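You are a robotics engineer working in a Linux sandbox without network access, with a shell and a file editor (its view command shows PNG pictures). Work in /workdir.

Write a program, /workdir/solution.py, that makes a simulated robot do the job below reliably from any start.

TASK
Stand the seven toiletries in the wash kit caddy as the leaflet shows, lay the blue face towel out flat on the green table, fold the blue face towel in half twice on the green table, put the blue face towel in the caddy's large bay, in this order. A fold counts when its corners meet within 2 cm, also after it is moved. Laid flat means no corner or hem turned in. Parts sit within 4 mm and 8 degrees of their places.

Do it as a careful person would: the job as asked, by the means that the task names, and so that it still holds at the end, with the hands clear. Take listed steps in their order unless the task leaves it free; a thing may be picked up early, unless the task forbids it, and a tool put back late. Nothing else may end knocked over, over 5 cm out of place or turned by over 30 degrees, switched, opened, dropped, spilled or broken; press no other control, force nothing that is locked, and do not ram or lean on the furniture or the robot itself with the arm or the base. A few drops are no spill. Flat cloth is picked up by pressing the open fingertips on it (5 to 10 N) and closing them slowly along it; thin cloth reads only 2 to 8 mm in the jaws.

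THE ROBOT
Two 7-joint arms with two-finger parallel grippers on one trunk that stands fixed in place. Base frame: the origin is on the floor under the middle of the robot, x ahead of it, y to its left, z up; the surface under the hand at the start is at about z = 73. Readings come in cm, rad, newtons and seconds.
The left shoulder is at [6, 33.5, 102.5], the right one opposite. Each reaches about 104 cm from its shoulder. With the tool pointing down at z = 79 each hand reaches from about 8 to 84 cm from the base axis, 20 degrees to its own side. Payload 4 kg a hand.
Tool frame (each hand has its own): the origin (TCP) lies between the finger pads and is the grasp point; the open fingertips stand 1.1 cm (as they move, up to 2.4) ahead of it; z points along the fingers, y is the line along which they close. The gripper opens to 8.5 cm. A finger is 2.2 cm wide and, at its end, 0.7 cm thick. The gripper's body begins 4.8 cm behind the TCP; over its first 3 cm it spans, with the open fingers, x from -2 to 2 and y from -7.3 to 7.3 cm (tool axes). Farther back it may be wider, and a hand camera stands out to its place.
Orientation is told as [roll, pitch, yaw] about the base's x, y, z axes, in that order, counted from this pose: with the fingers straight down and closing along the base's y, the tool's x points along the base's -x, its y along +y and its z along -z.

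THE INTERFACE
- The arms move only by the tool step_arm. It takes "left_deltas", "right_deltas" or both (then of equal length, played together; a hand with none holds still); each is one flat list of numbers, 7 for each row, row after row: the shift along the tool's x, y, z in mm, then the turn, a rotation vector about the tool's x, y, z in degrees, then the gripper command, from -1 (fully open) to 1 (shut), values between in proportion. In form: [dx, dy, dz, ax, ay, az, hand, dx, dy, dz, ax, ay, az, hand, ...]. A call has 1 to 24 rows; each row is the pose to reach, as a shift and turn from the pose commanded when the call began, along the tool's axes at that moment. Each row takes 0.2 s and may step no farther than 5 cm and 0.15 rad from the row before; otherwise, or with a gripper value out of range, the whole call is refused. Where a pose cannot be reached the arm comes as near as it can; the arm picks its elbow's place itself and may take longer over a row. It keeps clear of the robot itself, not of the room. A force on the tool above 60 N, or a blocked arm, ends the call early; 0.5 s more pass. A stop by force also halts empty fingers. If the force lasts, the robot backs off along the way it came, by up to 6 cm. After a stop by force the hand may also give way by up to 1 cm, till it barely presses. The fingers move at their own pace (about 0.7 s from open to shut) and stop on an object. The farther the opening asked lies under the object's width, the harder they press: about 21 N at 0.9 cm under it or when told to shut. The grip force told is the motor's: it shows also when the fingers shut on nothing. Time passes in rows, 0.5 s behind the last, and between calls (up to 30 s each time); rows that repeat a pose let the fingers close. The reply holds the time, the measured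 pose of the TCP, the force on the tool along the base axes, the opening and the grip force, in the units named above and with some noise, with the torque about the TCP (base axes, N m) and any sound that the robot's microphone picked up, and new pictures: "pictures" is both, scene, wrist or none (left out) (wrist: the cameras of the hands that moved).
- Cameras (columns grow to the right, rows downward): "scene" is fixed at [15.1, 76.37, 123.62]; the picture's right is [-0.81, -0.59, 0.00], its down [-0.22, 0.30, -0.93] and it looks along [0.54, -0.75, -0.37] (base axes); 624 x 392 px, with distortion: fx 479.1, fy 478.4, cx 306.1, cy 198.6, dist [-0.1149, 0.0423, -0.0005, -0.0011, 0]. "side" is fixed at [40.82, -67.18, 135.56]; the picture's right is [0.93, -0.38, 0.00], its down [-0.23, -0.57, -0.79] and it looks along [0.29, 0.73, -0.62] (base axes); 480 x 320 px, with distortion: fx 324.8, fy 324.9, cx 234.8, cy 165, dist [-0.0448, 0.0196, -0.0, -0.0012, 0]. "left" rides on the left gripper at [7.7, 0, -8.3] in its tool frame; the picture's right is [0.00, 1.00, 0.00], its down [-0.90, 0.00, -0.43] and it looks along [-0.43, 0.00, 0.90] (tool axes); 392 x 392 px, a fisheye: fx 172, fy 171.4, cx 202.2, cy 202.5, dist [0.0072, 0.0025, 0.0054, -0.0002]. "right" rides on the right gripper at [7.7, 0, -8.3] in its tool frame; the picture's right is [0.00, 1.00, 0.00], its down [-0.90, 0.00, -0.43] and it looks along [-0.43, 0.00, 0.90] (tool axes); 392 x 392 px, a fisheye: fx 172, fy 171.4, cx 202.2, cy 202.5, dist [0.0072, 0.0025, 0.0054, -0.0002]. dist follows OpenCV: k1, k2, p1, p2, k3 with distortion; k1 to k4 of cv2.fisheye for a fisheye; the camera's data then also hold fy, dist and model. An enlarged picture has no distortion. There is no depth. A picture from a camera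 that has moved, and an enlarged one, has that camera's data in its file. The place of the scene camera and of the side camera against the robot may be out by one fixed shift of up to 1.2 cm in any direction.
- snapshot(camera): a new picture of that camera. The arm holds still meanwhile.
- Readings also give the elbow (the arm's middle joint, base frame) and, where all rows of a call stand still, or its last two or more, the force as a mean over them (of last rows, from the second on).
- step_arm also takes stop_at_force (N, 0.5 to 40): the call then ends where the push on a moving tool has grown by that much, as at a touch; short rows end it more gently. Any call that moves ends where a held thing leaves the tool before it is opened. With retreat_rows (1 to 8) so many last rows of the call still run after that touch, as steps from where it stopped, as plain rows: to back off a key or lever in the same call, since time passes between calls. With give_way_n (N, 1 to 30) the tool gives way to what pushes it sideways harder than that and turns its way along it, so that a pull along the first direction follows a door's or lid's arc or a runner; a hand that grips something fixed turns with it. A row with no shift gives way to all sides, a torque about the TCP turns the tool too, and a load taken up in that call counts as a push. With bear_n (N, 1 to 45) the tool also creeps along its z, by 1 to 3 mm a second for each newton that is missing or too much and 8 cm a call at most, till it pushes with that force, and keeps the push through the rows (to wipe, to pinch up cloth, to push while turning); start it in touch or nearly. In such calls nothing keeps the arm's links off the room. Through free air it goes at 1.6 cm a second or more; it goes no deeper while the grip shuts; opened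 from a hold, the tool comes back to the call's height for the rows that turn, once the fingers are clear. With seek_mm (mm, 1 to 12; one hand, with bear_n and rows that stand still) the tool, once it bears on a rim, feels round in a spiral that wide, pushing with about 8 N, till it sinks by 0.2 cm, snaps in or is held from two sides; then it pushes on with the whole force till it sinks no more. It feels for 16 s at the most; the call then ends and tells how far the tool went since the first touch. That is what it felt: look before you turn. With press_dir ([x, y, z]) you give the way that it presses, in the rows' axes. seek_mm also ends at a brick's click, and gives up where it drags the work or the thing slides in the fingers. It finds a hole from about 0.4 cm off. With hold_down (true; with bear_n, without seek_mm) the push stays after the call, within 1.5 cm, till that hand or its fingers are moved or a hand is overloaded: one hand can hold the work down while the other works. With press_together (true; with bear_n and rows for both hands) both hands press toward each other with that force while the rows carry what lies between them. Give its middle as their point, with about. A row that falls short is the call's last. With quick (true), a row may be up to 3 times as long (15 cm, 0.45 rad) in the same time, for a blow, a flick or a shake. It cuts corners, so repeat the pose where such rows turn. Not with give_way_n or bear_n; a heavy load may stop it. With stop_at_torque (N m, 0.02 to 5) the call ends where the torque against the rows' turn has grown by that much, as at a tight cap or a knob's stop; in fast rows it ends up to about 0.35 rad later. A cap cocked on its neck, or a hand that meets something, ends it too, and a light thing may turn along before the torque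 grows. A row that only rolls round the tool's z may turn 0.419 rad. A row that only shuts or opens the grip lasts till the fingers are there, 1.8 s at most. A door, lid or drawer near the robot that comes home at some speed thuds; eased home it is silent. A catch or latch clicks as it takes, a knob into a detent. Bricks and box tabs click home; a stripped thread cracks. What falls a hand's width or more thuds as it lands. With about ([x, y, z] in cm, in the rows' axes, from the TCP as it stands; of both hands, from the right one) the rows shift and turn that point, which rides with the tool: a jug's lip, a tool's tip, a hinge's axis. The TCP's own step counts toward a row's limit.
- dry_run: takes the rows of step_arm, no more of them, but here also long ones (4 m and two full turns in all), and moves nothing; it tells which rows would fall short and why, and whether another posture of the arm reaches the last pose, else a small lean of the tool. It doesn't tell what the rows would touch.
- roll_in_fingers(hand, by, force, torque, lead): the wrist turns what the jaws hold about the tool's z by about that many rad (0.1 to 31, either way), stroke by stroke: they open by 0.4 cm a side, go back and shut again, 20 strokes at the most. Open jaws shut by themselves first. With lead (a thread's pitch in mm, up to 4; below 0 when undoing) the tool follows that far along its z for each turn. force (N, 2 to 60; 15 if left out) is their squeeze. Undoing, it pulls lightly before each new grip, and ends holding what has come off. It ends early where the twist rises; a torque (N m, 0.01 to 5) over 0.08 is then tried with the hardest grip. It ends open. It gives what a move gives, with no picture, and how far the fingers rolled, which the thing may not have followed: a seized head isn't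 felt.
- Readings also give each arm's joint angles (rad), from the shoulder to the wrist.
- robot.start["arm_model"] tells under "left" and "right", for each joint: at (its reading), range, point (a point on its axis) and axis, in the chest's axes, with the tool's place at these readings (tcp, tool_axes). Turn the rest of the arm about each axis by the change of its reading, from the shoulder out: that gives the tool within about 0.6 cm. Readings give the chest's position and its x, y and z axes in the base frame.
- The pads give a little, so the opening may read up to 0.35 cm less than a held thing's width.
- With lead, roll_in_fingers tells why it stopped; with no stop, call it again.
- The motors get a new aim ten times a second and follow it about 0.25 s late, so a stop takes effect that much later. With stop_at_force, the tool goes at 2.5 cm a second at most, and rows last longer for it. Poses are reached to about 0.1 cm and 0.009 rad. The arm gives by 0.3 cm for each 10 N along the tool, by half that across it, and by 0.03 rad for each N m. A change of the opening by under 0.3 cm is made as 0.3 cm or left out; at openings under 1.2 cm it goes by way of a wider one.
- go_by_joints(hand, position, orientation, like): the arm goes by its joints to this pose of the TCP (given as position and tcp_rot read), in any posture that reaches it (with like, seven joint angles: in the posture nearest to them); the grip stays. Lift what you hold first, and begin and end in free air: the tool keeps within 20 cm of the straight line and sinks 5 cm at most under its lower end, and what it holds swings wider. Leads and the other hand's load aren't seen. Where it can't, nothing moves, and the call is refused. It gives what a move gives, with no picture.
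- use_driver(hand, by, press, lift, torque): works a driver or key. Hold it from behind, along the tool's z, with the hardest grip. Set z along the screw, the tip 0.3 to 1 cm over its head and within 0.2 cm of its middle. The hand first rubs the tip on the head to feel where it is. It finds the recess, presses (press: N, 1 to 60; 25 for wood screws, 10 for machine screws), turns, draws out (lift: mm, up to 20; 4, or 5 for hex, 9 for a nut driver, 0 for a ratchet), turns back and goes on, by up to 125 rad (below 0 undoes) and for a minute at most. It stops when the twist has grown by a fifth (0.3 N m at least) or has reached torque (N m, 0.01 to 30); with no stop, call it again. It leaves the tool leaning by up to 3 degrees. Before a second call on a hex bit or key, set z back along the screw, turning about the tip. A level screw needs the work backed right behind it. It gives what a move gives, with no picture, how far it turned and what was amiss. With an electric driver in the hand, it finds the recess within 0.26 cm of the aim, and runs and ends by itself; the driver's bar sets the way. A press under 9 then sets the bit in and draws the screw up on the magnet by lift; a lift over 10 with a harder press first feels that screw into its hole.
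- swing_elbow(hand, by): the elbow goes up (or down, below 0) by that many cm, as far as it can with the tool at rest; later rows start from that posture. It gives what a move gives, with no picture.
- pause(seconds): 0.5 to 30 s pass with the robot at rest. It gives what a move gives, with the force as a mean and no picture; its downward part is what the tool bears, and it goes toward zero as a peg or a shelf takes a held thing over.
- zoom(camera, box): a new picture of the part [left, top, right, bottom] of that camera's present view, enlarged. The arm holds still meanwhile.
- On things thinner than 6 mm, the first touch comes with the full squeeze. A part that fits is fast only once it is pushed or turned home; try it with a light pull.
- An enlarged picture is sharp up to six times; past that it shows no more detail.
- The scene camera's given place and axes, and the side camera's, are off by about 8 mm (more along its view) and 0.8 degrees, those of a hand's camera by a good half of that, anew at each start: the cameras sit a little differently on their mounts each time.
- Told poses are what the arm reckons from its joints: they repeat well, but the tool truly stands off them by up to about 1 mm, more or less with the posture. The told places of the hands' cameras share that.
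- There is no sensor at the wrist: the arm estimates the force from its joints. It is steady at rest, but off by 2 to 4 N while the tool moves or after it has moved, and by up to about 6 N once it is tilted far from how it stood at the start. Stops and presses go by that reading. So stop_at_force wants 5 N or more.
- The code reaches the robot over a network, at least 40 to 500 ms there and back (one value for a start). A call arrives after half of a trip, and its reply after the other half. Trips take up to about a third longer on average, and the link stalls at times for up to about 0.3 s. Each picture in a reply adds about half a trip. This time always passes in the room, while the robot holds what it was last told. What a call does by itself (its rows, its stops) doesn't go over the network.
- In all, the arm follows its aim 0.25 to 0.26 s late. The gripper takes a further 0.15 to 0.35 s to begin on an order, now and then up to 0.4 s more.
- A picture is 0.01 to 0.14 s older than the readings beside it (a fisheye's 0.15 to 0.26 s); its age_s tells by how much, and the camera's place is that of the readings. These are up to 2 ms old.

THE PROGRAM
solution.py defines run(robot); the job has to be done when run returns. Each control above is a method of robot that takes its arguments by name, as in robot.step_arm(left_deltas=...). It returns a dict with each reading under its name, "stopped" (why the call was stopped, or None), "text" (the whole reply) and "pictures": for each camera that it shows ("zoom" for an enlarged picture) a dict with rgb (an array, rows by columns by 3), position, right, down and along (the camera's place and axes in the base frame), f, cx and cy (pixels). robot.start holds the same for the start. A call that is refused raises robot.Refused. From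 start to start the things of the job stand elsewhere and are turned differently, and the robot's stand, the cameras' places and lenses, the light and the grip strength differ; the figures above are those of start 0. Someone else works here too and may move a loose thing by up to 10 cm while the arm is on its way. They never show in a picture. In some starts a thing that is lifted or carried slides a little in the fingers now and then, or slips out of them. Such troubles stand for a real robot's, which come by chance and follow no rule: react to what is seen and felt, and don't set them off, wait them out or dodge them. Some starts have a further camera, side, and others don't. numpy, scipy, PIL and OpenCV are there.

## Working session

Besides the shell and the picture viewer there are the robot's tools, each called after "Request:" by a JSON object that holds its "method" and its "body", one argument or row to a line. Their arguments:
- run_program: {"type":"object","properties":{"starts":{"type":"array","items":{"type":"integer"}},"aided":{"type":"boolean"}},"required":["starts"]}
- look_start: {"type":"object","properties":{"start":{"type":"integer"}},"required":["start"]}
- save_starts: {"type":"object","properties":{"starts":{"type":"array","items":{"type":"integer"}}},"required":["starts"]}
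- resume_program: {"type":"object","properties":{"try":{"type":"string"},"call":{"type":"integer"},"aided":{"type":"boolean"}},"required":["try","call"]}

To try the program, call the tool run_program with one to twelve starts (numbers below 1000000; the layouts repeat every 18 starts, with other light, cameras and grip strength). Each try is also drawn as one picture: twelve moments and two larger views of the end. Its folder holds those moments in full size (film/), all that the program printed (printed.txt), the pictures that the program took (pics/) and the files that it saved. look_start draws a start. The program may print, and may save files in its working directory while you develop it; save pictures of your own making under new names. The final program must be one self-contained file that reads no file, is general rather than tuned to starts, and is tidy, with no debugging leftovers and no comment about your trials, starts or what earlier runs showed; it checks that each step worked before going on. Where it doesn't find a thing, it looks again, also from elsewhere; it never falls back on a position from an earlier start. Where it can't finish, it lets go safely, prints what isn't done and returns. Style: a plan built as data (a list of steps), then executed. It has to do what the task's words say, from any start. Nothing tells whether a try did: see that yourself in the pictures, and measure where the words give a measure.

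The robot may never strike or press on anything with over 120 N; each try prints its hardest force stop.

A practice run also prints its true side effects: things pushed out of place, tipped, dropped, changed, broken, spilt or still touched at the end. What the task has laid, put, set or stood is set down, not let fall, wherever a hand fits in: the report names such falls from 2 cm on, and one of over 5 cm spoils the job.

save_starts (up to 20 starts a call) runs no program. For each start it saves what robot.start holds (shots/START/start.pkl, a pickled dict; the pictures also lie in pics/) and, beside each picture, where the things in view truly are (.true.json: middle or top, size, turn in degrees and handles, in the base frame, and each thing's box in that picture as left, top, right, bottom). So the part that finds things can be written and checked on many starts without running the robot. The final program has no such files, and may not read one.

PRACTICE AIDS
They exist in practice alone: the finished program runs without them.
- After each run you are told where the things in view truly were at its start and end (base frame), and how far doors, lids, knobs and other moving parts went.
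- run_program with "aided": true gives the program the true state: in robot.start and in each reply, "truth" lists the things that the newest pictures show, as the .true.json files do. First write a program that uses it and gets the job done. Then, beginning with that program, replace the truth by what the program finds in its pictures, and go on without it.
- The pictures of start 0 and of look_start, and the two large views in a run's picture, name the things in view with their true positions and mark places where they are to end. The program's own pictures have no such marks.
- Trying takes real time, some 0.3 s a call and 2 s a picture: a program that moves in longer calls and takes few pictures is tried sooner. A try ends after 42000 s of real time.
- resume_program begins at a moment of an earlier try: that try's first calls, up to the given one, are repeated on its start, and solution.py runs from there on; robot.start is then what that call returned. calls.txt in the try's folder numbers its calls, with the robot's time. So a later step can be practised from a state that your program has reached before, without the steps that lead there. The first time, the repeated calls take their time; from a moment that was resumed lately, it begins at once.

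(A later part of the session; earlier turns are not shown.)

Request:
{"method": "run_program", "body": {
  "starts": [386,387,388,389,390,391,392,393,394,395],
  "aided": true
}}

```text
start 386: the program ran to its end; ended at 419 s after 256 calls; force stops 0; side effects: none; picture: runs/031_start386/film.png
truly, at the start (base frame, cm): wash kit caddy middle [59.0, -26.5, 74.2], turned -93.0 degrees; shampoo bottle middle [33.8, -31.2, 77.4], turned -143.0 degrees; cologne bottle middle [43.6, -41.6, 77.4], turned -38.0 degrees; mouthwash bottle middle [39.4, -19.7, 76.9], turned 1.0 degrees; lotion bottle middle [50.6, -42.6, 77.0], turned 1.0 degrees; soap box middle [38.1, -9.8, 76.6], turned 73.0 degrees; toothpaste box middle [33.8, -24.3, 78.2], turned -179.0 degrees; talc box middle [40.1, -35.9, 76.8], turned 21.0 degrees; blue face towel middle [50.4, 1.6, 74.7], its own corners [[49.8, 4.4, 73.4], [40.3, -5.2, 75.8], [52.6, -10.2, 73.3], [60.4, 12.4, 73.3]], 41% lying open; green table top [64.7, 22.0, 73.0], turned -90.0 degrees; caddy's large bay top [63.8, -26.7, 73.4], turned -93.0 degrees; price block middle [36.2, 20.0, 75.0], turned -90.0 degrees; red plug middle [44.2, -52.2, 73.5], turned 0.0 degrees; orange plug middle [39.6, -52.2, 73.5], turned 0.0 degrees; green plug middle [35.2, -52.1, 73.6], turned 0.0 degrees; wash kit leaflet middle [86.2, -20.6, 86.3], turned -90.0 degrees
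truly, at the end (base frame, cm): wash kit caddy middle [59.0, -26.5, 74.2], turned -93.0 degrees; shampoo bottle middle [52.4, -19.5, 77.8], turned -144.0 degrees; cologne bottle middle [52.1, -24.1, 77.8], turned -28.0 degrees; mouthwash bottle middle [51.8, -28.6, 77.3], turned 4.0 degrees; lotion bottle middle [51.7, -32.9, 77.4], turned 0.0 degrees; soap box middle [47.2, -20.3, 77.0], turned 87.0 degrees; toothpaste box middle [46.8, -26.5, 78.6], turned -93.0 degrees; talc box middle [46.5, -32.0, 77.2], turned 87.0 degrees; blue face towel middle [50.4, 1.6, 74.7], its own corners [[49.8, 4.4, 73.4], [40.3, -5.2, 75.8], [52.6, -10.2, 73.3], [60.4, 12.4, 73.3]], 41% lying open; green table top [64.7, 22.0, 73.0], turned -90.0 degrees; caddy's large bay top [63.8, -26.7, 73.4], turned -93.0 degrees; yellow t-shirt middle [51.9, 43.0, 75.2], its own corners (two of the hem, then the upper outer ends) [[46.9, 40.7, 73.3], [52.3, 43.6, 73.2], [55.1, 36.8, 73.1], [47.5, 54.5, 73.1]], the middle of its top edge [56.4, 46.5, 73.2], 22% lying open; red plug middle [44.2, -52.2, 73.5], turned 0.0 degrees; orange plug middle [39.6, -52.2, 73.5], turned 0.0 degrees; green plug middle [35.2, -52.1, 73.6], turned 0.0 degrees; red dish middle [37.9, 77.0, 73.7], turned -90.0 degrees
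all steps are done

start 387: the program ran to its end; ended at 644 s after 375 calls; force stops 0; side effects: none; picture: runs/031_start387/film.png
truly, at the start (base frame, cm): wash kit caddy middle [59.0, -15.4, 74.2], turned -87.0 degrees; shampoo bottle middle [37.7, -7.4, 77.4], turned 155.0 degrees; cologne bottle middle [42.7, -34.0, 77.4], turned 90.0 degrees; mouthwash bottle middle [72.5, -31.2, 76.9], turned -121.0 degrees; lotion bottle middle [30.2, -11.2, 77.0], turned -123.0 degrees; soap box middle [37.9, 8.8, 76.6], turned -172.0 degrees; toothpaste box middle [38.2, -15.5, 78.2], turned -158.0 degrees; talc box middle [36.6, -25.3, 76.8], turned 96.0 degrees; blue face towel middle [57.4, 18.4, 74.9], its own corners [[56.3, 20.0, 73.3], [48.0, 13.6, 74.6], [66.3, 7.0, 73.3], [65.1, 30.9, 73.4]], 40% lying open; green table top [64.7, 32.0, 73.0], turned -90.0 degrees; caddy's large bay top [63.8, -15.1, 73.4], turned -87.0 degrees; red plug middle [44.2, -42.2, 73.5], turned 0.0 degrees; orange plug middle [39.6, -42.2, 73.5], turned 0.0 degrees; green plug middle [35.2, -42.1, 73.6], turned 0.0 degrees; price block middle [36.2, 30.0, 75.0], turned -90.0 degrees; blue plug middle [48.7, -53.5, 73.6], turned 0.0 degrees
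truly, at the end (base frame, cm): wash kit caddy middle [59.0, -15.4, 74.2], turned -87.0 degrees; shampoo bottle middle [51.7, -9.2, 77.8], turned 159.0 degrees; cologne bottle middle [51.9, -13.8, 77.8], turned 87.0 degrees; mouthwash bottle middle [52.2, -18.1, 77.3], turned -146.0 degrees; lotion bottle middle [52.4, -22.6, 77.4], turned -125.0 degrees; soap box middle [46.5, -10.4, 77.0], turned -87.0 degrees; toothpaste box middle [46.9, -16.6, 78.6], turned -87.0 degrees; talc box middle [47.2, -22.1, 77.2], turned 93.0 degrees; blue face towel middle [57.4, 18.4, 74.9], its own corners [[56.3, 20.0, 73.3], [48.0, 13.6, 74.6], [66.3, 7.0, 73.3], [65.1, 30.9, 73.4]], 40% lying open; green table top [64.7, 32.0, 73.0], turned -90.0 degrees; caddy's large bay top [63.8, -15.1, 73.4], turned -87.0 degrees; yellow t-shirt middle [51.9, 53.0, 75.2], its own corners (two of the hem, then the upper outer ends) [[46.8, 50.7, 73.3], [52.3, 53.6, 73.2], [55.1, 46.8, 73.1], [47.5, 64.5, 73.1]], the middle of its top edge [56.4, 56.5, 73.2], 22% lying open; red plug middle [44.2, -42.2, 73.5], turned 0.0 degrees; wash kit leaflet middle [87.1, -6.6, 86.3], turned -89.0 degrees; orange plug middle [39.6, -42.2, 73.5], turned 0.0 degrees; price block middle [36.2, 30.0, 75.0], turned -90.0 degrees
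all steps are done

start 388: the program ran to its end; ended at 793 s after 415 calls; force stops 0; side effects: none; picture: runs/031_start388/film.png
truly, at the start (base frame, cm): wash kit caddy middle [53.5, -16.2, 74.2], turned -91.0 degrees; shampoo bottle middle [55.6, -30.0, 77.4], turned 26.0 degrees; cologne bottle middle [40.2, -31.0, 77.4], turned 104.0 degrees; mouthwash bottle middle [32.1, -28.6, 76.9], turned -29.0 degrees; lotion bottle middle [61.9, -32.8, 77.0], turned -137.0 degrees; soap box middle [33.7, -3.9, 76.6], turned -170.0 degrees; toothpaste box middle [34.2, -14.1, 78.2], turned 72.0 degrees; talc box middle [49.3, -31.2, 76.8], turned -128.0 degrees; blue face towel middle [46.7, 16.0, 74.8], its own corners [[46.6, 18.9, 73.3], [35.7, 9.8, 75.3], [48.3, 3.9, 73.3], [57.1, 25.3, 73.3]], 41% lying open; green table top [59.7, 32.0, 73.0], turned -90.0 degrees; caddy's large bay top [58.3, -16.3, 73.4], turned -91.0 degrees; price block middle [31.2, 30.0, 75.0], turned -90.0 degrees; yellow t-shirt middle [46.9, 53.0, 75.2], its own corners (two of the hem, then the upper outer ends) [[41.9, 50.7, 73.3], [47.3, 53.6, 73.2], [50.1, 46.8, 73.1], [42.5, 64.5, 73.1]], the middle of its top edge [51.4, 56.5, 73.2], 22% lying open; red plug middle [39.2, -42.2, 73.5], turned 0.0 degrees; wash kit leaflet middle [80.1, -13.9, 86.3], turned -88.0 degrees; orange plug middle [34.6, -42.2, 73.5], turned 0.0 degrees
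truly, at the end (base frame, cm): wash kit caddy middle [53.5, -16.2, 74.2], turned -90.0 degrees; shampoo bottle middle [46.7, -9.5, 77.8], turned 27.0 degrees; cologne bottle middle [46.5, -14.0, 77.8], turned 101.0 degrees; mouthwash bottle middle [46.5, -18.6, 77.3], turned -29.0 degrees; lotion bottle middle [46.6, -23.0, 77.4], turned -136.0 degrees; soap box middle [41.4, -10.5, 77.0], turned 90.0 degrees; toothpaste box middle [41.4, -16.8, 78.6], turned 89.0 degrees; talc box middle [41.4, -22.3, 77.2], turned -90.0 degrees; blue face towel middle [46.7, 16.0, 74.8], its own corners [[46.6, 18.9, 73.3], [35.7, 9.8, 75.3], [48.3, 3.9, 73.3], [57.1, 25.3, 73.3]], 41% lying open; green table top [59.7, 32.0, 73.0], turned -90.0 degrees; caddy's large bay top [58.3, -16.3, 73.4], turned -90.0 degrees; yellow t-shirt middle [46.9, 53.0, 75.2], its own corners (two of the hem, then the upper outer ends) [[41.9, 50.7, 73.3], [47.3, 53.6, 73.2], [50.1, 46.8, 73.1], [42.5, 64.5, 73.1]], the middle of its top edge [51.4, 56.5, 73.2], 22% lying open; wash kit leaflet middle [80.1, -13.9, 86.3], turned -88.0 degrees; price block middle [31.2, 30.0, 75.0], turned -90.0 degrees; red plug middle [39.2, -42.2, 73.5], turned 0.0 degrees; orange plug middle [34.6, -42.2, 73.5], turned 0.0 degrees
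all steps are done

start 389: the program ran to its end; ended at 697 s after 458 calls; force stops 0; side effects: none; picture: runs/031_start389/film.png
truly, at the start (base frame, cm): wash kit caddy middle [61.2, -27.8, 74.2], turned -91.0 degrees; shampoo bottle middle [41.6, -20.9, 77.4], turned -126.0 degrees; cologne bottle middle [43.1, -37.7, 77.4], turned 136.0 degrees; mouthwash bottle middle [46.6, -43.7, 76.9], turned 43.0 degrees; lotion bottle middle [64.1, -43.2, 77.0], turned -110.0 degrees; soap box middle [47.3, -13.2, 76.6], turned 159.0 degrees; toothpaste box middle [40.8, 7.6, 78.2], turned -100.0 degrees; talc box middle [40.9, -5.8, 76.8], turned 71.0 degrees; blue face towel middle [63.6, 0.5, 74.8], its own corners [[62.7, 2.5, 73.3], [53.7, -3.5, 75.1], [70.8, -11.8, 73.3], [72.8, 12.2, 73.3]], 41% lying open; green table top [69.7, 22.0, 73.0], turned -90.0 degrees; caddy's large bay top [66.0, -27.9, 73.4], turned -91.0 degrees; price block middle [41.2, 20.0, 75.0], turned -90.0 degrees; red plug middle [49.2, -52.2, 73.5], turned 0.0 degrees; orange plug middle [44.6, -52.2, 73.5], turned 0.0 degrees; green plug middle [40.2, -52.1, 73.6], turned 0.0 degrees
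truly, at the end (base frame, cm): wash kit caddy middle [61.2, -27.8, 74.2], turned -91.0 degrees; shampoo bottle middle [54.6, -21.0, 77.8], turned 100.0 degrees; cologne bottle middle [54.3, -25.6, 77.8], turned 176.0 degrees; mouthwash bottle middle [54.3, -30.0, 77.3], turned 46.0 degrees; lotion bottle middle [54.1, -34.4, 77.4], turned -109.0 degrees; soap box middle [49.2, -21.8, 77.0], turned -92.0 degrees; toothpaste box middle [49.1, -28.0, 78.6], turned -91.0 degrees; talc box middle [49.0, -33.4, 77.2], turned 89.0 degrees; blue face towel middle [63.6, 0.5, 74.8], its own corners [[62.7, 2.5, 73.3], [53.7, -3.5, 75.1], [70.8, -11.8, 73.3], [72.8, 12.2, 73.3]], 41% lying open; green table top [69.7, 22.0, 73.0], turned -90.0 degrees; caddy's large bay top [66.0, -27.9, 73.4], turned -91.0 degrees; red plug middle [49.2, -52.2, 73.5], turned 0.0 degrees; orange plug middle [44.6, -52.2, 73.5], turned 0.0 degrees; green plug middle [40.2, -52.1, 73.6], turned 0.0 degrees; yellow t-shirt middle [56.9, 43.0, 75.2], its own corners (two of the hem, then the upper outer ends) [[51.9, 40.6, 73.3], [57.3, 43.6, 73.2], [60.1, 36.8, 73.1], [52.5, 54.5, 73.1]], the middle of its top edge [61.4, 46.5, 73.2], 22% lying open; wash kit leaflet middle [91.7, -22.1, 86.3], turned -91.0 degrees
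all steps are done

start 390: the program ran to its end; ended at 390 s after 272 calls; force stops 0; side effects: none; picture: runs/031_start390/film.png
truly, at the start (base frame, cm): wash kit caddy middle [70.7, -20.6, 74.2], turned -95.0 degrees; shampoo bottle middle [50.1, -27.7, 77.4], turned 172.0 degrees; cologne bottle middle [44.5, -20.1, 77.4], turned 46.0 degrees; mouthwash bottle middle [49.6, -36.7, 76.9], turned -169.0 degrees; lotion bottle middle [73.1, -37.5, 77.0], turned -122.0 degrees; soap box middle [50.0, 2.0, 76.6], turned -40.0 degrees; toothpaste box middle [56.2, -35.9, 78.2], turned -63.0 degrees; talc box middle [50.7, -7.1, 76.8], turned 101.0 degrees; blue face towel middle [68.5, 6.0, 74.8], its own corners [[67.3, 8.1, 73.3], [59.0, 3.1, 74.2], [73.2, -7.2, 73.3], [79.7, 16.7, 73.5]], 43% lying open; green table top [74.7, 27.0, 73.0], turned -90.0 degrees; caddy's large bay top [75.5, -21.1, 73.4], turned -95.0 degrees; price block middle [46.2, 25.0, 75.0], turned -90.0 degrees; green plug middle [45.2, -47.1, 73.6], turned 0.0 degrees; orange plug middle [49.6, -47.2, 73.5], turned 0.0 degrees; red plug middle [54.2, -47.2, 73.5], turned 0.0 degrees; yellow t-shirt middle [61.9, 48.0, 75.2], its own corners (two of the hem, then the upper outer ends) [[56.9, 45.6, 73.3], [62.3, 48.6, 73.2], [65.1, 41.8, 73.1], [57.5, 59.5, 73.1]], the middle of its top edge [66.4, 51.5, 73.2], 22% lying open
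truly, at the end (base frame, cm): wash kit caddy middle [70.7, -20.6, 74.2], turned -95.0 degrees; shampoo bottle middle [64.4, -13.4, 77.8], turned 168.0 degrees; cologne bottle middle [64.0, -17.9, 77.8], turned 47.0 degrees; mouthwash bottle middle [63.5, -22.4, 77.3], turned -167.0 degrees; lotion bottle middle [63.3, -26.7, 77.4], turned -125.0 degrees; soap box middle [59.2, -14.0, 77.0], turned 85.0 degrees; toothpaste box middle [58.6, -20.1, 78.6], turned -95.0 degrees; talc box middle [58.1, -25.4, 77.2], turned 85.0 degrees; blue face towel middle [68.5, 6.0, 74.8], its own corners [[67.3, 8.1, 73.3], [59.0, 3.1, 74.2], [73.2, -7.2, 73.3], [79.7, 16.7, 73.5]], 43% lying open; green table top [74.7, 27.0, 73.0], turned -90.0 degrees; caddy's large bay top [75.5, -21.1, 73.4], turned -95.0 degrees; red plug middle [54.2, -47.2, 73.5], turned 0.0 degrees; orange plug middle [49.6, -47.2, 73.5], turned 0.0 degrees; wash kit leaflet middle [97.3, -16.7, 86.3], turned -91.0 degrees; yellow t-shirt middle [61.9, 48.0, 75.2], its own corners (two of the hem, then the upper outer ends) [[56.9, 45.6, 73.3], [62.3, 48.6, 73.2], [65.1, 41.8, 73.1], [57.5, 59.5, 73.1]], the middle of its top edge [66.4, 51.5, 73.2], 22% lying open; green plug middle [45.2, -47.1, 73.6], turned 0.0 degrees
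all steps are done

start 391: the program ran to its end; ended at 865 s after 532 calls; force stops 0; side effects: none; picture: runs/031_start391/film.png
truly, at the start (base frame, cm): wash kit caddy middle [58.3, -17.0, 74.2], turned -90.0 degrees; shampoo bottle middle [35.5, -17.2, 77.4], turned 69.0 degrees; cologne bottle middle [35.9, -27.2, 77.4], turned -114.0 degrees; mouthwash bottle middle [63.0, -34.3, 76.9], turned 104.0 degrees; lotion bottle middle [56.6, -31.7, 77.0], turned 16.0 degrees; soap box middle [48.7, -1.4, 76.6], turned 179.0 degrees; toothpaste box middle [39.1, 5.0, 78.2], turned 166.0 degrees; talc box middle [40.0, -10.5, 76.8], turned 120.0 degrees; blue face towel middle [56.7, 13.3, 74.9], its own corners [[55.7, 14.7, 73.3], [47.4, 8.4, 74.5], [65.0, 1.4, 73.3], [65.0, 25.3, 73.6]], 41% lying open; green table top [64.7, 32.0, 73.0], turned -90.0 degrees; caddy's large bay top [63.1, -17.0, 73.4], turned -90.0 degrees; price block middle [36.2, 30.0, 75.0], turned -90.0 degrees; red plug middle [44.2, -42.2, 73.5], turned 0.0 degrees; orange plug middle [39.6, -42.2, 73.5], turned 0.0 degrees; green plug middle [35.2, -42.1, 73.6], turned 0.0 degrees; blue plug middle [48.7, -53.5, 73.6], turned 0.0 degrees
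truly, at the end (base frame, cm): wash kit caddy middle [59.1, -21.9, 74.2], turned -81.0 degrees; shampoo bottle middle [51.4, -16.5, 77.8], turned 89.0 degrees; cologne bottle middle [52.0, -21.0, 77.8], turned 126.0 degrees; mouthwash bottle middle [52.7, -25.4, 77.3], turned 93.0 degrees; lotion bottle middle [53.4, -29.7, 77.4], turned 27.0 degrees; soap box middle [46.3, -18.4, 77.0], turned 99.0 degrees; toothpaste box middle [47.3, -24.5, 78.6], turned -81.0 degrees; talc box middle [48.1, -29.8, 77.2], turned 100.0 degrees; blue face towel middle [58.1, -9.8, 74.6], its own corners [[54.4, -7.2, 73.3], [56.3, -23.5, 73.9], [73.8, -15.3, 76.1], [59.3, 8.8, 73.8]], 63% lying open; green table top [64.7, 32.0, 73.0], turned -90.0 degrees; caddy's large bay top [63.9, -21.2, 73.4], turned -81.0 degrees; red plug middle [44.2, -42.2, 73.5], turned 0.0 degrees; orange plug middle [39.6, -42.2, 73.5], turned 0.0 degrees; yellow t-shirt middle [51.9, 53.0, 75.2], its own corners (two of the hem, then the upper outer ends) [[46.8, 50.7, 73.3], [52.3, 53.6, 73.2], [55.1, 46.8, 73.1], [47.5, 64.5, 73.1]], the middle of its top edge [56.4, 56.5, 73.2], 22% lying open; green plug middle [35.2, -42.1, 73.6], turned 0.0 degrees; wash kit leaflet middle [85.4, -12.8, 86.3], turned -86.0 degrees
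all steps are done

start 392: the program ran to its end; ended at 370 s after 257 calls; force stops 0; side effects: none; picture: runs/031_start392/film.png
truly, at the start (base frame, cm): wash kit caddy middle [62.3, -31.4, 74.2], turned -84.0 degrees; shampoo bottle middle [63.0, -46.4, 77.4], turned -129.0 degrees; cologne bottle middle [37.8, -42.1, 77.4], turned -38.0 degrees; mouthwash bottle middle [54.7, -46.5, 76.9], turned -90.0 degrees; lotion bottle middle [47.2, -48.5, 77.0], turned -78.0 degrees; soap box middle [43.2, -40.9, 76.6], turned -88.0 degrees; toothpaste box middle [42.2, -26.6, 78.2], turned -71.0 degrees; talc box middle [43.3, -14.2, 76.8], turned -74.0 degrees; blue face towel middle [61.1, 1.4, 74.8], its own corners [[60.8, 4.1, 73.3], [50.3, -5.6, 75.0], [62.6, -10.8, 73.3], [71.9, 11.3, 73.3]], 42% lying open; green table top [69.7, 17.0, 73.0], turned -90.0 degrees; caddy's large bay top [67.1, -30.9, 73.4], turned -84.0 degrees; price block middle [41.2, 15.0, 75.0], turned -90.0 degrees; yellow t-shirt middle [56.9, 38.0, 75.2], its own corners (two of the hem, then the upper outer ends) [[51.9, 35.6, 73.3], [57.3, 38.6, 73.2], [60.1, 31.8, 73.1], [52.5, 49.5, 73.1]], the middle of its top edge [61.4, 41.5, 73.2], 22% lying open; orange plug middle [44.6, -57.2, 73.5], turned 0.0 degrees; green plug middle [40.2, -57.1, 73.6], turned 0.0 degrees; red plug middle [49.2, -57.2, 73.5], turned 0.0 degrees
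truly, at the end (base frame, cm): wash kit caddy middle [62.3, -31.4, 74.2], turned -84.0 degrees; shampoo bottle middle [54.7, -25.6, 77.8], turned -129.0 degrees; cologne bottle middle [55.2, -30.1, 77.8], turned -41.0 degrees; mouthwash bottle middle [55.7, -34.6, 77.3], turned -92.0 degrees; lotion bottle middle [56.1, -38.9, 77.4], turned -77.0 degrees; soap box middle [49.6, -27.1, 77.0], turned 96.0 degrees; toothpaste box middle [50.3, -33.3, 78.6], turned -84.0 degrees; talc box middle [50.9, -38.7, 77.2], turned -84.0 degrees; blue face towel middle [61.1, 1.4, 74.8], its own corners [[60.8, 4.1, 73.3], [50.3, -5.6, 75.0], [62.6, -10.8, 73.3], [71.9, 11.3, 73.3]], 42% lying open; green table top [69.7, 17.0, 73.0], turned -90.0 degrees; caddy's large bay top [67.1, -30.9, 73.4], turned -84.0 degrees; red dish middle [42.9, 72.0, 73.7], turned -90.0 degrees; yellow t-shirt middle [56.9, 38.0, 75.2], its own corners (two of the hem, then the upper outer ends) [[51.9, 35.6, 73.3], [57.3, 38.6, 73.2], [60.1, 31.8, 73.1], [52.5, 49.5, 73.1]], the middle of its top edge [61.4, 41.5, 73.2], 22% lying open; wash kit leaflet middle [91.0, -29.1, 86.3], turned -91.0 degrees; price block middle [41.2, 15.0, 75.0], turned -90.0 degrees; folded yellow t-shirt middle [61.2, 71.9, 78.2], turned -90.0 degrees
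all steps are done

start 393: the program ran to its end; ended at 785 s after 483 calls; force stops 0; side effects: none; picture: runs/031_start393/film.png
truly, at the start (base frame, cm): wash kit caddy middle [63.6, -19.8, 74.2], turned -90.0 degrees; shampoo bottle middle [44.2, -37.2, 77.4], turned 152.0 degrees; cologne bottle middle [53.1, -33.8, 77.4], turned -17.0 degrees; mouthwash bottle middle [58.9, -34.1, 76.9], turned -23.0 degrees; lotion bottle middle [69.9, -33.9, 77.0], turned -171.0 degrees; soap box middle [44.1, -8.4, 76.6], turned -68.0 degrees; toothpaste box middle [43.3, 5.6, 78.2], turned 28.0 degrees; talc box middle [43.9, -0.5, 76.8], turned 169.0 degrees; blue face towel middle [60.7, 12.1, 74.8], its own corners [[59.9, 13.9, 73.3], [51.7, 7.4, 75.4], [69.7, 1.2, 73.3], [66.8, 26.3, 73.6]], 44% lying open; green table top [69.7, 27.0, 73.0], turned -90.0 degrees; caddy's large bay top [68.4, -19.8, 73.4], turned -90.0 degrees; red plug middle [49.2, -47.2, 73.5], turned 0.0 degrees; price block middle [41.2, 25.0, 75.0], turned -90.0 degrees; orange plug middle [44.6, -47.2, 73.5], turned 0.0 degrees; green plug middle [40.2, -47.1, 73.6], turned 0.0 degrees; blue plug middle [53.7, -58.5, 73.6], turned 0.0 degrees
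truly, at the end (base frame, cm): wash kit caddy middle [63.6, -19.8, 74.2], turned -90.0 degrees; shampoo bottle middle [56.7, -13.1, 77.8], turned 169.0 degrees; cologne bottle middle [56.7, -17.8, 77.8], turned -74.0 degrees; mouthwash bottle middle [56.8, -22.2, 77.3], turned -125.0 degrees; lotion bottle middle [56.8, -26.7, 77.4], turned -169.0 degrees; soap box middle [51.5, -14.2, 77.0], turned 91.0 degrees; toothpaste box middle [51.5, -20.5, 78.6], turned 90.0 degrees; talc box middle [51.5, -25.9, 77.2], turned 90.0 degrees; blue face towel middle [60.7, 12.1, 74.8], its own corners [[59.9, 13.9, 73.3], [51.7, 7.4, 75.4], [69.7, 1.2, 73.3], [66.8, 26.3, 73.6]], 44% lying open; green table top [69.7, 27.0, 73.0], turned -90.0 degrees; caddy's large bay top [68.4, -19.8, 73.4], turned -90.0 degrees; wash kit leaflet middle [91.1, -13.1, 86.3], turned -90.0 degrees; red plug middle [49.2, -47.2, 73.5], turned 0.0 degrees; yellow t-shirt middle [56.9, 48.0, 75.2], its own corners (two of the hem, then the upper outer ends) [[51.8, 45.7, 73.3], [57.3, 48.6, 73.2], [60.1, 41.8, 73.1], [52.5, 59.5, 73.1]], the middle of its top edge [61.4, 51.5, 73.2], 22% lying open; orange plug middle [44.6, -47.2, 73.5], turned 0.0 degrees; green plug middle [40.2, -47.1, 73.6], turned 0.0 degrees
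all steps are done

start 394: the program ran to its end; ended at 461 s after 270 calls; force stops 0; side effects: none; picture: runs/031_start394/film.png
truly, at the start (base frame, cm): wash kit caddy middle [63.7, -26.0, 74.2], turned -89.0 degrees; shampoo bottle middle [42.2, -27.5, 77.4], turned 37.0 degrees; cologne bottle middle [48.6, -40.3, 77.4], turned 114.0 degrees; mouthwash bottle middle [59.6, -40.8, 76.9], turned -61.0 degrees; lotion bottle middle [70.3, -40.3, 77.0], turned 5.0 degrees; soap box middle [42.3, -16.4, 76.6], turned 85.0 degrees; toothpaste box middle [40.8, -33.6, 78.2], turned 6.0 degrees; talc box middle [46.6, 1.3, 76.8], turned 51.0 degrees; blue face towel middle [62.4, 3.3, 74.8], its own corners [[61.7, 6.0, 73.3], [52.0, -4.2, 75.0], [64.9, -8.7, 73.3], [72.3, 14.2, 73.3]], 42% lying open; green table top [69.7, 22.0, 73.0], turned -90.0 degrees; caddy's large bay top [68.5, -25.9, 73.4], turned -89.0 degrees; price block middle [41.2, 20.0, 75.0], turned -90.0 degrees; red plug middle [49.2, -52.2, 73.5], turned 0.0 degrees; orange plug middle [44.6, -52.2, 73.5], turned 0.0 degrees; green plug middle [40.2, -52.1, 73.6], turned 0.0 degrees; blue plug middle [53.7, -63.6, 73.6], turned 0.0 degrees
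truly, at the end (base frame, cm): wash kit caddy middle [63.7, -26.0, 74.2], turned -89.0 degrees; shampoo bottle middle [56.8, -19.4, 77.8], turned 39.0 degrees; cologne bottle middle [56.9, -24.0, 77.8], turned 113.0 degrees; mouthwash bottle middle [56.8, -28.5, 77.3], turned -61.0 degrees; lotion bottle middle [56.9, -32.8, 77.4], turned 8.0 degrees; soap box middle [51.6, -20.5, 77.0], turned 91.0 degrees; toothpaste box middle [51.6, -26.8, 78.6], turned 91.0 degrees; talc box middle [51.7, -32.1, 77.2], turned 91.0 degrees; blue face towel middle [62.4, 3.3, 74.8], its own corners [[61.7, 6.0, 73.3], [52.0, -4.2, 75.0], [64.9, -8.7, 73.3], [72.3, 14.2, 73.3]], 42% lying open; green table top [69.7, 22.0, 73.0], turned -90.0 degrees; caddy's large bay top [68.5, -25.9, 73.4], turned -89.0 degrees; red plug middle [49.2, -52.2, 73.5], turned 0.0 degrees; orange plug middle [44.6, -52.2, 73.5], turned 0.0 degrees; yellow t-shirt middle [56.9, 43.0, 75.2], its own corners (two of the hem, then the upper outer ends) [[51.9, 40.6, 73.3], [57.3, 43.6, 73.2], [60.1, 36.8, 73.1], [52.5, 54.5, 73.1]], the middle of its top edge [61.4, 46.5, 73.2], 22% lying open; green plug middle [40.2, -52.1, 73.6], turned 0.0 degrees; red dish middle [42.9, 77.0, 73.7], turned -90.0 degrees
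all steps are done

start 395: the program ran to its end; ended at 992 s after 573 calls; force stops 0; side effects: none; picture: runs/031_start395/film.png
truly, at the start (base frame, cm): wash kit caddy middle [63.8, -21.5, 74.2], turned -90.0 degrees; shampoo bottle middle [56.5, -36.6, 77.4], turned 20.0 degrees; cologne bottle middle [67.0, -38.2, 77.4], turned -80.0 degrees; mouthwash bottle middle [49.2, -36.7, 76.9], turned 108.0 degrees; lotion bottle middle [40.0, -28.8, 77.0], turned 52.0 degrees; soap box middle [43.6, -19.6, 76.6], turned -162.0 degrees; toothpaste box middle [38.7, -12.3, 78.2], turned -129.0 degrees; talc box middle [42.3, -36.1, 76.8], turned 139.0 degrees; blue face towel middle [57.6, 12.8, 74.8], its own corners [[56.5, 14.1, 73.3], [48.4, 7.2, 75.2], [66.1, 1.6, 73.3], [64.0, 26.6, 73.4]], 42% lying open; green table top [69.7, 27.0, 73.0], turned -90.0 degrees; caddy's large bay top [68.6, -21.5, 73.4], turned -90.0 degrees; price block middle [41.2, 25.0, 75.0], turned -90.0 degrees; red plug middle [49.2, -47.2, 73.5], turned 0.0 degrees; orange plug middle [44.6, -47.2, 73.5], turned 0.0 degrees; green plug middle [40.2, -47.1, 73.6], turned 0.0 degrees; yellow t-shirt middle [56.9, 48.0, 75.2], its own corners (two of the hem, then the upper outer ends) [[51.8, 45.7, 73.3], [57.3, 48.6, 73.2], [60.1, 41.8, 73.1], [52.5, 59.5, 73.1]], the middle of its top edge [61.4, 51.5, 73.2], 22% lying open
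truly, at the end (base frame, cm): wash kit caddy middle [63.9, -21.5, 74.2], turned -90.0 degrees; shampoo bottle middle [56.9, -15.0, 77.8], turned -177.0 degrees; cologne bottle middle [57.0, -19.5, 77.8], turned -78.0 degrees; mouthwash bottle middle [57.0, -24.0, 77.3], turned 38.0 degrees; lotion bottle middle [56.9, -28.3, 77.4], turned 70.0 degrees; soap box middle [51.7, -16.0, 77.0], turned -90.0 degrees; toothpaste box middle [51.8, -22.3, 78.6], turned -90.0 degrees; talc box middle [51.7, -27.7, 77.2], turned -89.0 degrees; blue face towel middle [57.6, 12.8, 74.8], its own corners [[56.5, 14.1, 73.3], [48.4, 7.2, 75.2], [66.1, 1.6, 73.3], [64.0, 26.6, 73.4]], 42% lying open; green table top [69.7, 27.0, 73.0], turned -90.0 degrees; caddy's large bay top [68.7, -21.5, 73.4], turned -90.0 degrees; red plug middle [49.2, -47.2, 73.5], turned 0.0 degrees; wash kit leaflet middle [91.5, -18.1, 86.3], turned -94.0 degrees; orange plug middle [44.6, -47.2, 73.5], turned 0.0 degrees; yellow t-shirt middle [56.9, 48.0, 75.2], its own corners (two of the hem, then the upper outer ends) [[51.8, 45.7, 73.3], [57.3, 48.6, 73.2], [60.1, 41.8, 73.1], [52.5, 59.5, 73.1]], the middle of its top edge [61.4, 51.5, 73.2], 22% lying open; green plug middle [40.2, -47.1, 73.6], turned 0.0 degrees
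all steps are done
```

```bash
cd /workdir; grep '^PRINT\|^INJECT' runs/031_*/log.txt | grep -v 'all steps' | cut -c15-170; grep -n '^INJECT\|^PRINT\|^refit\|^across\|^lay\|^LYING\|^push\|STOP' runs/031_start391/log.txt | cut -c1-220 | head -60
```

```text
387/log.txt:INJECT mouthwash bottle deck
387/log.txt:PRINT stand the mouthwash bottle in the caddy: the mouthwash bottle slipped out of the fingers
387/log.txt:INJECT toothpaste box home
387/log.txt:PRINT stand the toothpaste box in the caddy: the toothpaste box slipped out of the fingers
388/log.txt:PRINT stand the soap box in the caddy: the soap box slipped out of the fingers
388/log.txt:PRINT stand the cologne bottle in the caddy: the cologne bottle has moved
388/log.txt:PRINT stand the cologne bottle in the caddy: the cologne bottle has moved
388/log.txt:PRINT stand the cologne bottle in the caddy: the cologne bottle has moved
388/log.txt:PRINT stand the cologne bottle in the caddy: the cologne bottle has moved
388/log.txt:PRINT stand the cologne bottle in the caddy: the cologne bottle has moved
389/log.txt:INJECT shampoo bottle deck
389/log.txt:PRINT stand the shampoo bottle in the caddy: the shampoo bottle slipped out of the fingers
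389/log.txt:INJECT cologne bottle home
389/log.txt:PRINT stand the cologne bottle in the caddy: the cologne bottle slipped out of the fingers
391/log.txt:INJECT shampoo bottle home
391/log.txt:PRINT stand the shampoo bottle in the caddy: the shampoo bottle slipped out of the fingers
391/log.txt:INJECT cologne bottle deck
391/log.txt:PRINT stand the cologne bottle in the caddy: the cologne bottle slipped out of the fingers
391/log.txt:PRINT stand the soap box in the caddy: the caddy has moved
391/log.txt:PRINT stand the soap box in the caddy: stopped in row 3 (right hand): the held thing left the tool; the commanded pose is now the measured one
393/log.txt:INJECT mouthwash bottle deck
393/log.txt:PRINT stand the mouthwash bottle in the caddy: the mouthwash bottle slipped out of the fingers
393/log.txt:INJECT soap box front
393/log.txt:PRINT stand the soap box in the caddy: the soap box slipped out of the fingers
395/log.txt:INJECT shampoo bottle home
395/log.txt:PRINT stand the shampoo bottle in the caddy: the shampoo bottle slipped out of the fingers
395/log.txt:INJECT mouthwash bottle side
395/log.txt:PRINT stand the mouthwash bottle in the caddy: the mouthwash bottle slipped out of the fingers
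395/log.txt:PRINT stand the mouthwash bottle in the caddy: the mouthwash bottle slipped out of the fingers
68:INJECT shampoo bottle home
76:PRINT stand the shampoo bottle in the caddy: the shampoo bottle slipped out of the fingers
127:#115 211s step lower<insert<attempt<execute R[ 51.47 -10.4   79.54][ 0  0 90] F[1 2 4] w2.76 g17 q[ 0.3  0.8 -0.2  1.6  0.2  0.8 -2.2] STOP stopped in row 11 (right hand): the force on the tool changed by as much as 
150:INJECT cologne bottle deck
156:PRINT stand the cologne bottle in the caddy: the cologne bottle slipped out of the fingers
171:LYING cologne bottle err [-0.06  0.05  0.  ] at [ 51.2 -20.   76.8] yaw -109 {'yaw': 161.0, 'tilt': 90}
173:across 0.25999999999999623 [ 51.14 -19.95  78.06   0.     0.    -1.91]
179:lay (np.float64(1.2473637836706502), array([ 65.03, -18.46,  76.16,  -0.  ,  -0.01,  -4.44]))
199:LYING cologne bottle err [-0.   -0.01  0.  ] at [ 65.1 -18.5  74.8] yaw 106 {'yaw': 16.0, 'tilt': 90}
261:#233 411s step lower<insert<attempt<execute R[ 51.44 -14.91  79.54][ 0  0 90] F[-1  1  3] w2.76 g17 q[ 0.2  0.8 -0.3  1.7  0.3  0.8 -2.2] STOP stopped in row 11 (right hand): the force on the tool changed by as much 
298:#262 451s step lower<insert<attempt<execute R[ 51.38 -19.34  78.5 ][ 0  0 90] F[1 3 2] w3.25 g13 q[ 0.1  0.7 -0.2  1.7  0.3  0.7 -2.1] STOP stopped in row 11 (right hand): the force on the tool changed by as much as 
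336:#292 489s step lower<insert<attempt<execute R[ 51.39 -23.72  78.72][ 0  0 90] F[-1  2  3] w2.33 g17 q[ 0.1  0.7 -0.2  1.8  0.2  0.7 -2. ] STOP stopped in row 10 (right hand): the force on the tool changed by as much 
370:PRINT stand the soap box in the caddy: the caddy has moved
372:#319 536s step carry<put_aside<let_go_safely<attempt<execute R[48.82 -1.47 87.53][  0   0 -91] F[0 0 2] w4.4 g0 q[ 0.5  0.7 -0.3  1.4  0.2  1.   0.7] STOP stopped in row 17 (right hand): the held thing left the tool;
377:refit [ 0.25 -2.48  0.11] 0.26 238
383:refit [ 0.25  0.   -0.01] 0.89 238
406:LYING soap box err [0.04 0.01 0.  ] at [53.   4.9 74.1] yaw 48 {'yaw': 139.0, 'tilt': 90}
408:across 6.223077480714054 [53.04  4.91 75.42  0.    0.   -2.3 ]
415:lay (np.float64(1.4080881849889766), array([ 64.13, -22.53,  76.34,   0.01,  -0.01,  -1.38]))
434:LYING soap box err [-0.09  0.1   0.  ] at [ 64.4 -22.8  74.5] yaw 99 {'yaw': -170.0, 'tilt': 90}
443:#388 640s step set_upright<attempt<execute R[ 64.11 -21.09  80.38][ 0 55 99] F[-3  1  0] w5.15 g21 q[ 0.6  1.2  0.1  0.9  0.7  1.5 -2.3] STOP stopped in row 3 (right hand): the held thing left the tool; the commanded
444:PRINT stand the soap box in the caddy: stopped in row 3 (right hand): the held thing left the tool; the commanded pose is now the measured one
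465:LYING soap box err [ 0.11 -0.03 -0.2 ] at [ 62.3 -22.8  74.7] yaw -84 {'yaw': -173.0, 'tilt': 90}
522:#460 765s step lower<insert<attempt<execute R[ 46.3  -18.38  78.41][ 0  0 10] F[0 2 4] w4.99 g16 q[-0.1  0.8 -0.6  1.9  0.7  0.7  2.3] STOP stopped in row 10 (right hand): the force on the tool changed by as much as 
556:#488 802s step lower<insert<attempt<execute R[ 48.14 -29.81  79.26][ 0  0 10] F[-1  0  3] w3.72 g15 q[-0.4  0.8 -0.7  1.9  0.7  0.7  2.6] STOP stopped in row 11 (right hand): the force on the tool changed by as much 
600:#525 857s step lower<insert<attempt<execute R[ 47.25 -24.52  84.14][0 0 9] F[0 2 4] w2.94 g15 q[-0.3  0.7 -0.7  1.9  0.6  0.8  2.6] STOP stopped in row 12 (right hand): the force on the tool changed by as much as was
617:PRINT all steps are done
```

View /workdir/runs/031_start391/film.png

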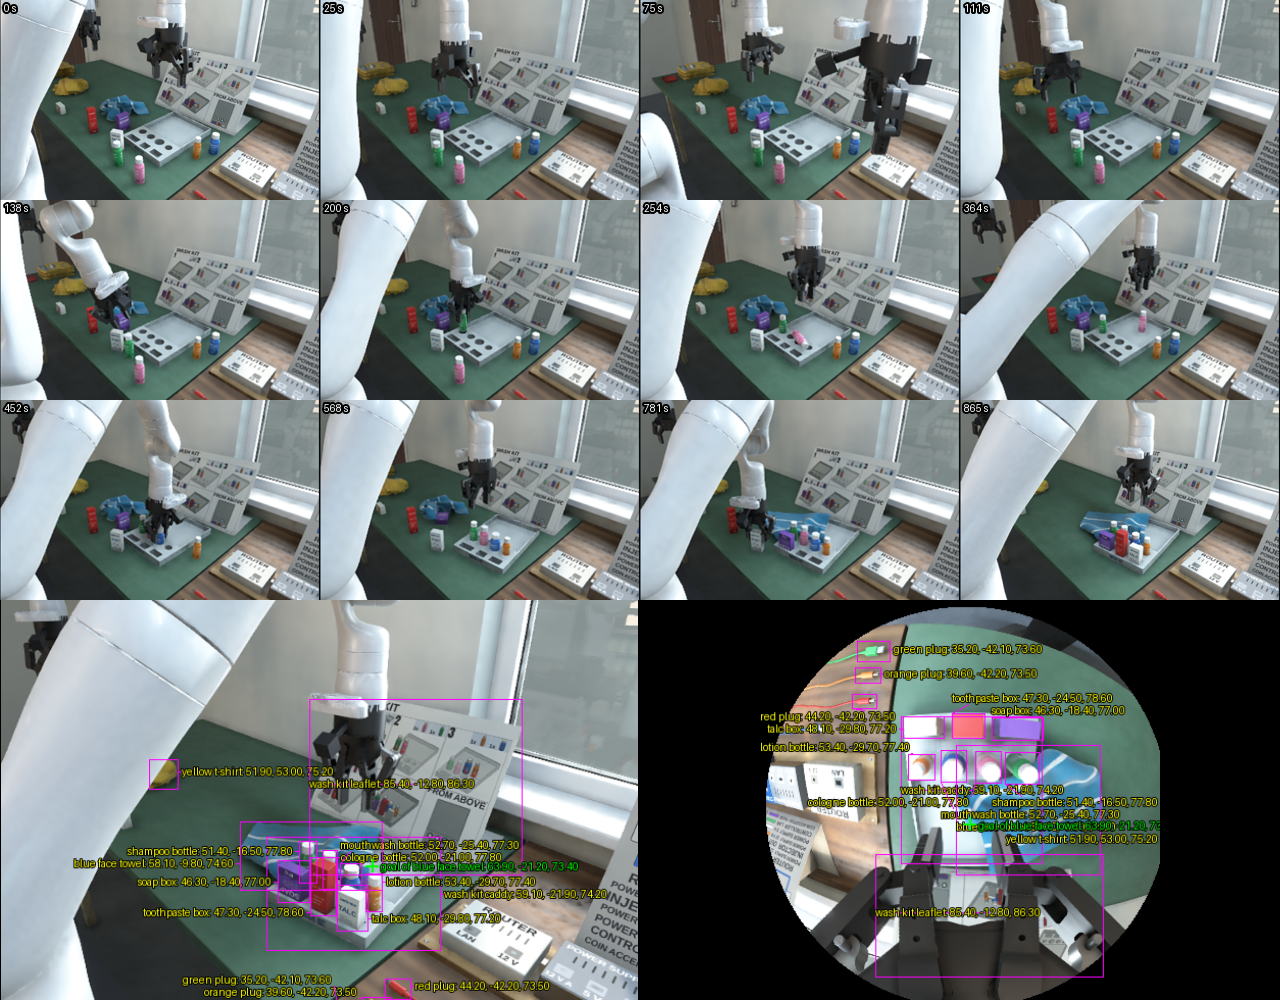

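```bash
cd /workdir; sed -n 337,422p runs/031_start391/log.txt | sed 's/ q\[.*\]//; s/<attempt<execute//' | cut -c1-190; echo; grep -n -B7 'has moved' runs/031_start388/log.txt | sed 's/ q\[.*\]//; s/<attempt<execute//' | cut -c1-160 | head -20; grep '^still' runs/031_start388/log.txt | tr '\n' ';'
```

```text
#293 490s step grip<release<insert R[ 51.39 -23.72  78.72][ 0  0 90] F[-1  2  3] w3.13 g0
#294 492s step release<insert R[ 51.34 -23.75  85.3 ][ 0  0 90] F[1 5 1] w3.13 g0
#295 493s step rise<go<look_down_on<is_stowed R[ 51.37 -23.76  90.48][ 0  0 90] F[-2  2  3] w3.13 g0
#296 494s step go<look_down_on<is_stowed R[ 51.41 -16.06  90.49][ 0  0 90] F[-1  0  2] w3.13 g0
#298 495s zoom look_down_on<is_stowed
fit_standing lotion bottle [ 51.36 -23.75  -0.  ] 1.0
colours 1.0 0.54
stowed lotion bottle True
#299 498s step go<look_down_on<locate R[48.62  6.25 90.53][ 0  0 90] F[0 1 0] w3.13 g0
#301 499s zoom look_down_on<locate
fit_standing soap box [48.72 -1.43  3.13] 1.0
grip soap box (np.float64(1.4090376822913742), array([48.72, -1.43, 77.5 ,  0.  ,  0.  , -1.59]), np.float64(5.0), np.float64(-0.00024469292022607))
#302 500s step rise<go<pick R[48.59  6.2  95.03][ 0  0 90] F[0 3 3] w3.13 g0
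#303 511s go_b swing<go<pick R[48.57 -9.17 95.02][  0   0 -91] F[1 3 2] w3.13 g0
#304 512s step go<pick R[48.52 -9.09 90.12][  0   0 -91] F[0 2 4] w3.13 g0
#305 513s step go<look_down_on<pick R[48.59 -9.18 90.63][  0   0 -91] F[0 1 0] w3.13 g0
#307 514s zoom look_down_on<pick
fit_standing soap box [48.76 -1.48  3.13] 1.0
grip soap box (np.float64(1.409094015208882), array([48.76, -1.48, 77.5 ,  0.  ,  0.  , -1.58]), np.float64(5.0), np.float64(-0.00024469292022607))
#308 516s step pick R[48.69 -1.42 83.42][  0   0 -91] F[1 0 4] w6.04 g0
#310 517s zoom pick
still 1.0 0.0
#311 521s step take<pick R[48.73 -1.47 77.43][  0   0 -91] F[1 1 3] w6.04 g0
#312 523s step grip<take<pick R[48.8  -1.48 77.45][  0   0 -91] F[1 2 2] w4.99 g16
#314 524s zoom picture<study<pick
gripped [-0.01  0.05  4.45] True
carry 78.4 [47.48 -6.45]
#315 529s step carry<insert R[ 46.12 -11.4   82.85][0 0 0] F[0 5 2] w4.99 g14
#316 530s step insert R[ 46.16 -11.38  82.85][0 0 0] F[0 5 2] w4.99 g15
#318 531s zoom picture<insert
slide [0.86 3.21 0.46] 0.55 -0.14
SLID [0.89 0.05 7.66]
caddy [-0.26  1.96  0.16] 0.35 43
PRINT stand the soap box in the caddy: the caddy has moved
carry 79.9 [47.48 -6.43]
#319 536s step carry<put_aside<let_go_safely R[48.82 -1.47 87.53][  0   0 -91] F[0 0 2] w4.4 g0 STOP stopped in row 17 (right hand): the held thing left the tool; the commanded pose is now t
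#320 538s step grip<release<put_aside<let_go_safely R[48.83 -1.48 87.52][  0   0 -91] F[0 0 2] w5.67 g0
#321 539s step release<put_aside<let_go_safely R[48.79 -1.49 94.07][  0   0 -91] F[1 2 1] w5.67 g0
#322 541s step go<lies_there<refind_caddy R[ 54.23 -24.69  98.97][  0   0 -90] F[1 2 4] w5.67 g0
#324 543s zoom lies_there<refind_caddy
refit [ 0.25 -2.48  0.11] 0.26 238
#325 545s step go<caddy_sightings<refind_caddy R[ 54.14 -28.52 107.51][  0   0 -57] F[1 0 1] w5.67 g0
#327 546s zoom caddy_sightings<refind_caddy
spot [ 58.9  -21.9    0.18] 0.6034274101257324
#328 548s step go<lies_there<refind_caddy R[ 54.86 -30.31  98.94][  0   0 -90] F[-1  1  2] w5.67 g0
#330 550s zoom lies_there<refind_caddy
refit [ 0.25  0.   -0.01] 0.89 238
#331 552s step go<views_round<look_for_coloured<locate R[48.93 -8.33 94.47][  0   0 -90] F[-1  3  2] w5.67 g0
#333 554s zoom views_round<look_for_coloured<locate
#334 555s step go<views_round<look_for_coloured<locate R[ 48.84 -22.4   90.53][  0   0 -90] F[1 3 3] w5.67 g0
#336 557s zoom views_round<look_for_coloured<locate
#337 558s step go<views_round<look_for_coloured<locate R[34.82 -8.36 90.5 ][  0   0 -90] F[-1  0  2] w5.67 g0
#339 560s zoom views_round<look_for_coloured<locate
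#340 561s step rise<go<views_round<look_for_coloured<locate R[34.91 -8.33 92.57][  0   0 -90] F[-1  2  1] w5.67 g0
#341 563s step go<views_round<look_for_coloured<locate R[48.8   0.62 92.46][  0   0 -90] F[ 0 -1  0] w5.67 g0
#343 564s zoom views_round<look_for_coloured<locate
colour peak [52.41  3.86] 0.9225175976753235
#344 565s step go<views_round<look_for_coloured<locate R[52.39 -3.87 94.55][  0   0 -90] F[0 2 2] w5.67 g0
#346 566s zoom views_round<look_for_coloured<locate
#347 568s step go<views_round<look_for_coloured<locate R[ 52.33 -17.9   90.56][  0   0 -90] F[0 4 2] w5.67 g0
#349 569s zoom views_round<look_for_coloured<locate
#350 571s step go<views_round<look_for_coloured<locate R[38.29 -3.81 90.6 ][  0   0 -90] F[3 0 1] w5.67 g0
#352 572s zoom views_round<look_for_coloured<locate
#353 574s step rise<go<views_round<look_for_coloured<locate R[38.4  -3.83 92.54][  0   0 -90] F[0 2 2] w5.67 g0
#354 575s step go<views_round<look_for_coloured<locate R[52.39  5.15 92.4 ][  0   0 -90] F[2 0 2] w5.67 g0
#356 576s zoom views_round<look_for_coloured<locate
colour peak [52.66  3.86] 0.86776202917099
fit_fallen soap box [53.04  4.91 74.02] [0.66 0.75 0.  ] 0.571
way round [0.21 0.62]
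LYING soap box err [0.04 0.01 0.  ] at [53.   4.9 74.1] yaw 48 {'yaw': 139.0, 'tilt': 90}
low -17.858850659803647 [54.1   6.11 76.1  -0.72  0.64 -5.44] [52.77  4.61 78.6  -0.46  0.41 -2.3 ]
across 6.223077480714054 [53.04  4.91 75.42  0.    0.   -2.3 ]
#357 580s step go<move_to_bay<set_upright R[53.03  4.96 87.41][   0    0 -132] F[-1  0  2] w7.07 g0
#358 581s step move_to_bay<set_upright R[53.08  4.86 81.44][   0    0 -132] F[1 3 4] w7.07 g0
#359 584s step take<move_to_bay<set_upright R[53.08  4.97 75.75][   0    0 -131] F[-2  2 10] w7.16 g2
#360 586s step settle<take<move_to_bay<set_upright R[53.07  4.93 75.76][   0    0 -132] F[-3  3 10] w7.16 g2
#361 586s step settle<take<move_to_bay<set_upright R[53.02  4.98 75.75][   0    0 -131] F[-1  2  9] w7.16 g2
#362 593s step grip<take<move_to_bay<set_upright R[53.09  4.95 75.94][   1    0 -132] F[-2  0 11] w5.21 g22
lay (np.float64(1.4080881849889766), array([ 64.13, -22.53,  76.34,   0.01,  -0.01,  -1.38]))
carry 76.9 [58.61 -8.79]
#363 598s step carry<lay_in_bay<move_to_bay<set_upright R[ 64.03 -22.55  79.36][  1   0 -79] F[0 2 2] w5.21 g22
#364 601s step lower<set_down<lay_in_bay<move_to_bay<set_upright<attempt<ex R[ 64.07 -22.63  76.34][  1   0 -79] F[0 1 6] w5.21 g22
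#365 602s step grip<release<set_down<lay_in_bay<move_to_bay<set_upright<att R[ 64.05 -22.61  76.28][  1   0 -79] F[0 1 5] w5.89 g0
#366 604s step release<set_down<lay_in_bay<move_to_bay<set_upright<attempt< R[ 64.06 -22.57  82.85][  1   0 -79] F[-2  1  2] w5.89 g0
#367 605s step rise<go<views_round<look_for_coloured<locate R[ 64.06 -22.61  92.99][  0   0 -79] F[0 1 1] w5.89 g0
#368 606s step go<views_round<look_for_coloured<locate R[ 63.95 -30.32  94.48][  0   0 -90] F[1 4 2] w5.89 g0

316-fit_standing cologne bottle [ 40.18 -30.98   0.  ] 0.69
317-colours 1.0 0.38
318-grip cologne bottle (np.float64(0.731651171748853), array([ 40.18, -30.98,  79.1 ,   0.  ,   0.  ,  -5.13]), np.float64(2.8), np.float64(-5.182618364356997)
319-#263 465s step go<pick R[ 43.42 -24.01  90.52][ 0  0 66] F[0 2 3] w4.0 g0
320-#264 466s step go<look_down_on<pick R[ 43.42 -24.    90.53][ 0  0 66] F[0 2 3] w4.0 g0
321-#266 467s zoom look_down_on<pick
322-fit_standing cologne bottle [ 40.32 -31.08  -0.  ] 0.41
323:PRINT stand the cologne bottle in the caddy: the cologne bottle has moved
--
342-grip cologne bottle (np.float64(0.731651171748853), array([ 40.2 , -31.03,  79.1 ,   0.  ,   0.  ,  -5.13]), np.float64(2.8), np.float64(-5.182618364356997)
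343-#286 506s step rise<go<pick R[ 40.74 -39.16  95.01][  0   0 -90] F[-2  3  1] w4.0 g0
344-#287 518s go_b swing<go<pick R[ 43.4  -24.01  94.96][ 0  0 66] F[-2  1  2] w4.0 g0
345-#288 520s step go<pick R[ 43.46 -24.07  90.51][ 0  0 65] F[-3  4  2] w4.0 g0
346-#289 521s step go<look_down_on<pick R[ 43.46 -24.1   90.54][ 0  0 65] F[-3  4  2] w4.0 g0
347-#291 522s zoom look_down_on<pick
348-fit_standing cologne bottle [ 40.32 -31.1   -0.  ] 0.38
349:PRINT stand the cologne bottle in the caddy: the cologne bottle has moved
--
368-grip cologne bottle (np.float64(0.731651171748853), array([ 40.2 , -31.04,  79.1 ,   0.  ,   0.  ,  -5.13]), np.float64(2.8), np.float64(-5.182618364356997)
369-#311 561s step rise<go<pick R[ 40.69 -39.07  95.02][  0   0 -90] F[0 0 2] w4.0 g0
still 1.0 0.0;still 0.75 0.0;still 0.78 0.0;still 0.94 0.0;still 0.72 0.0;still 0.59 0.0;still 0.66 0.0;still 0.62 0.0;
```

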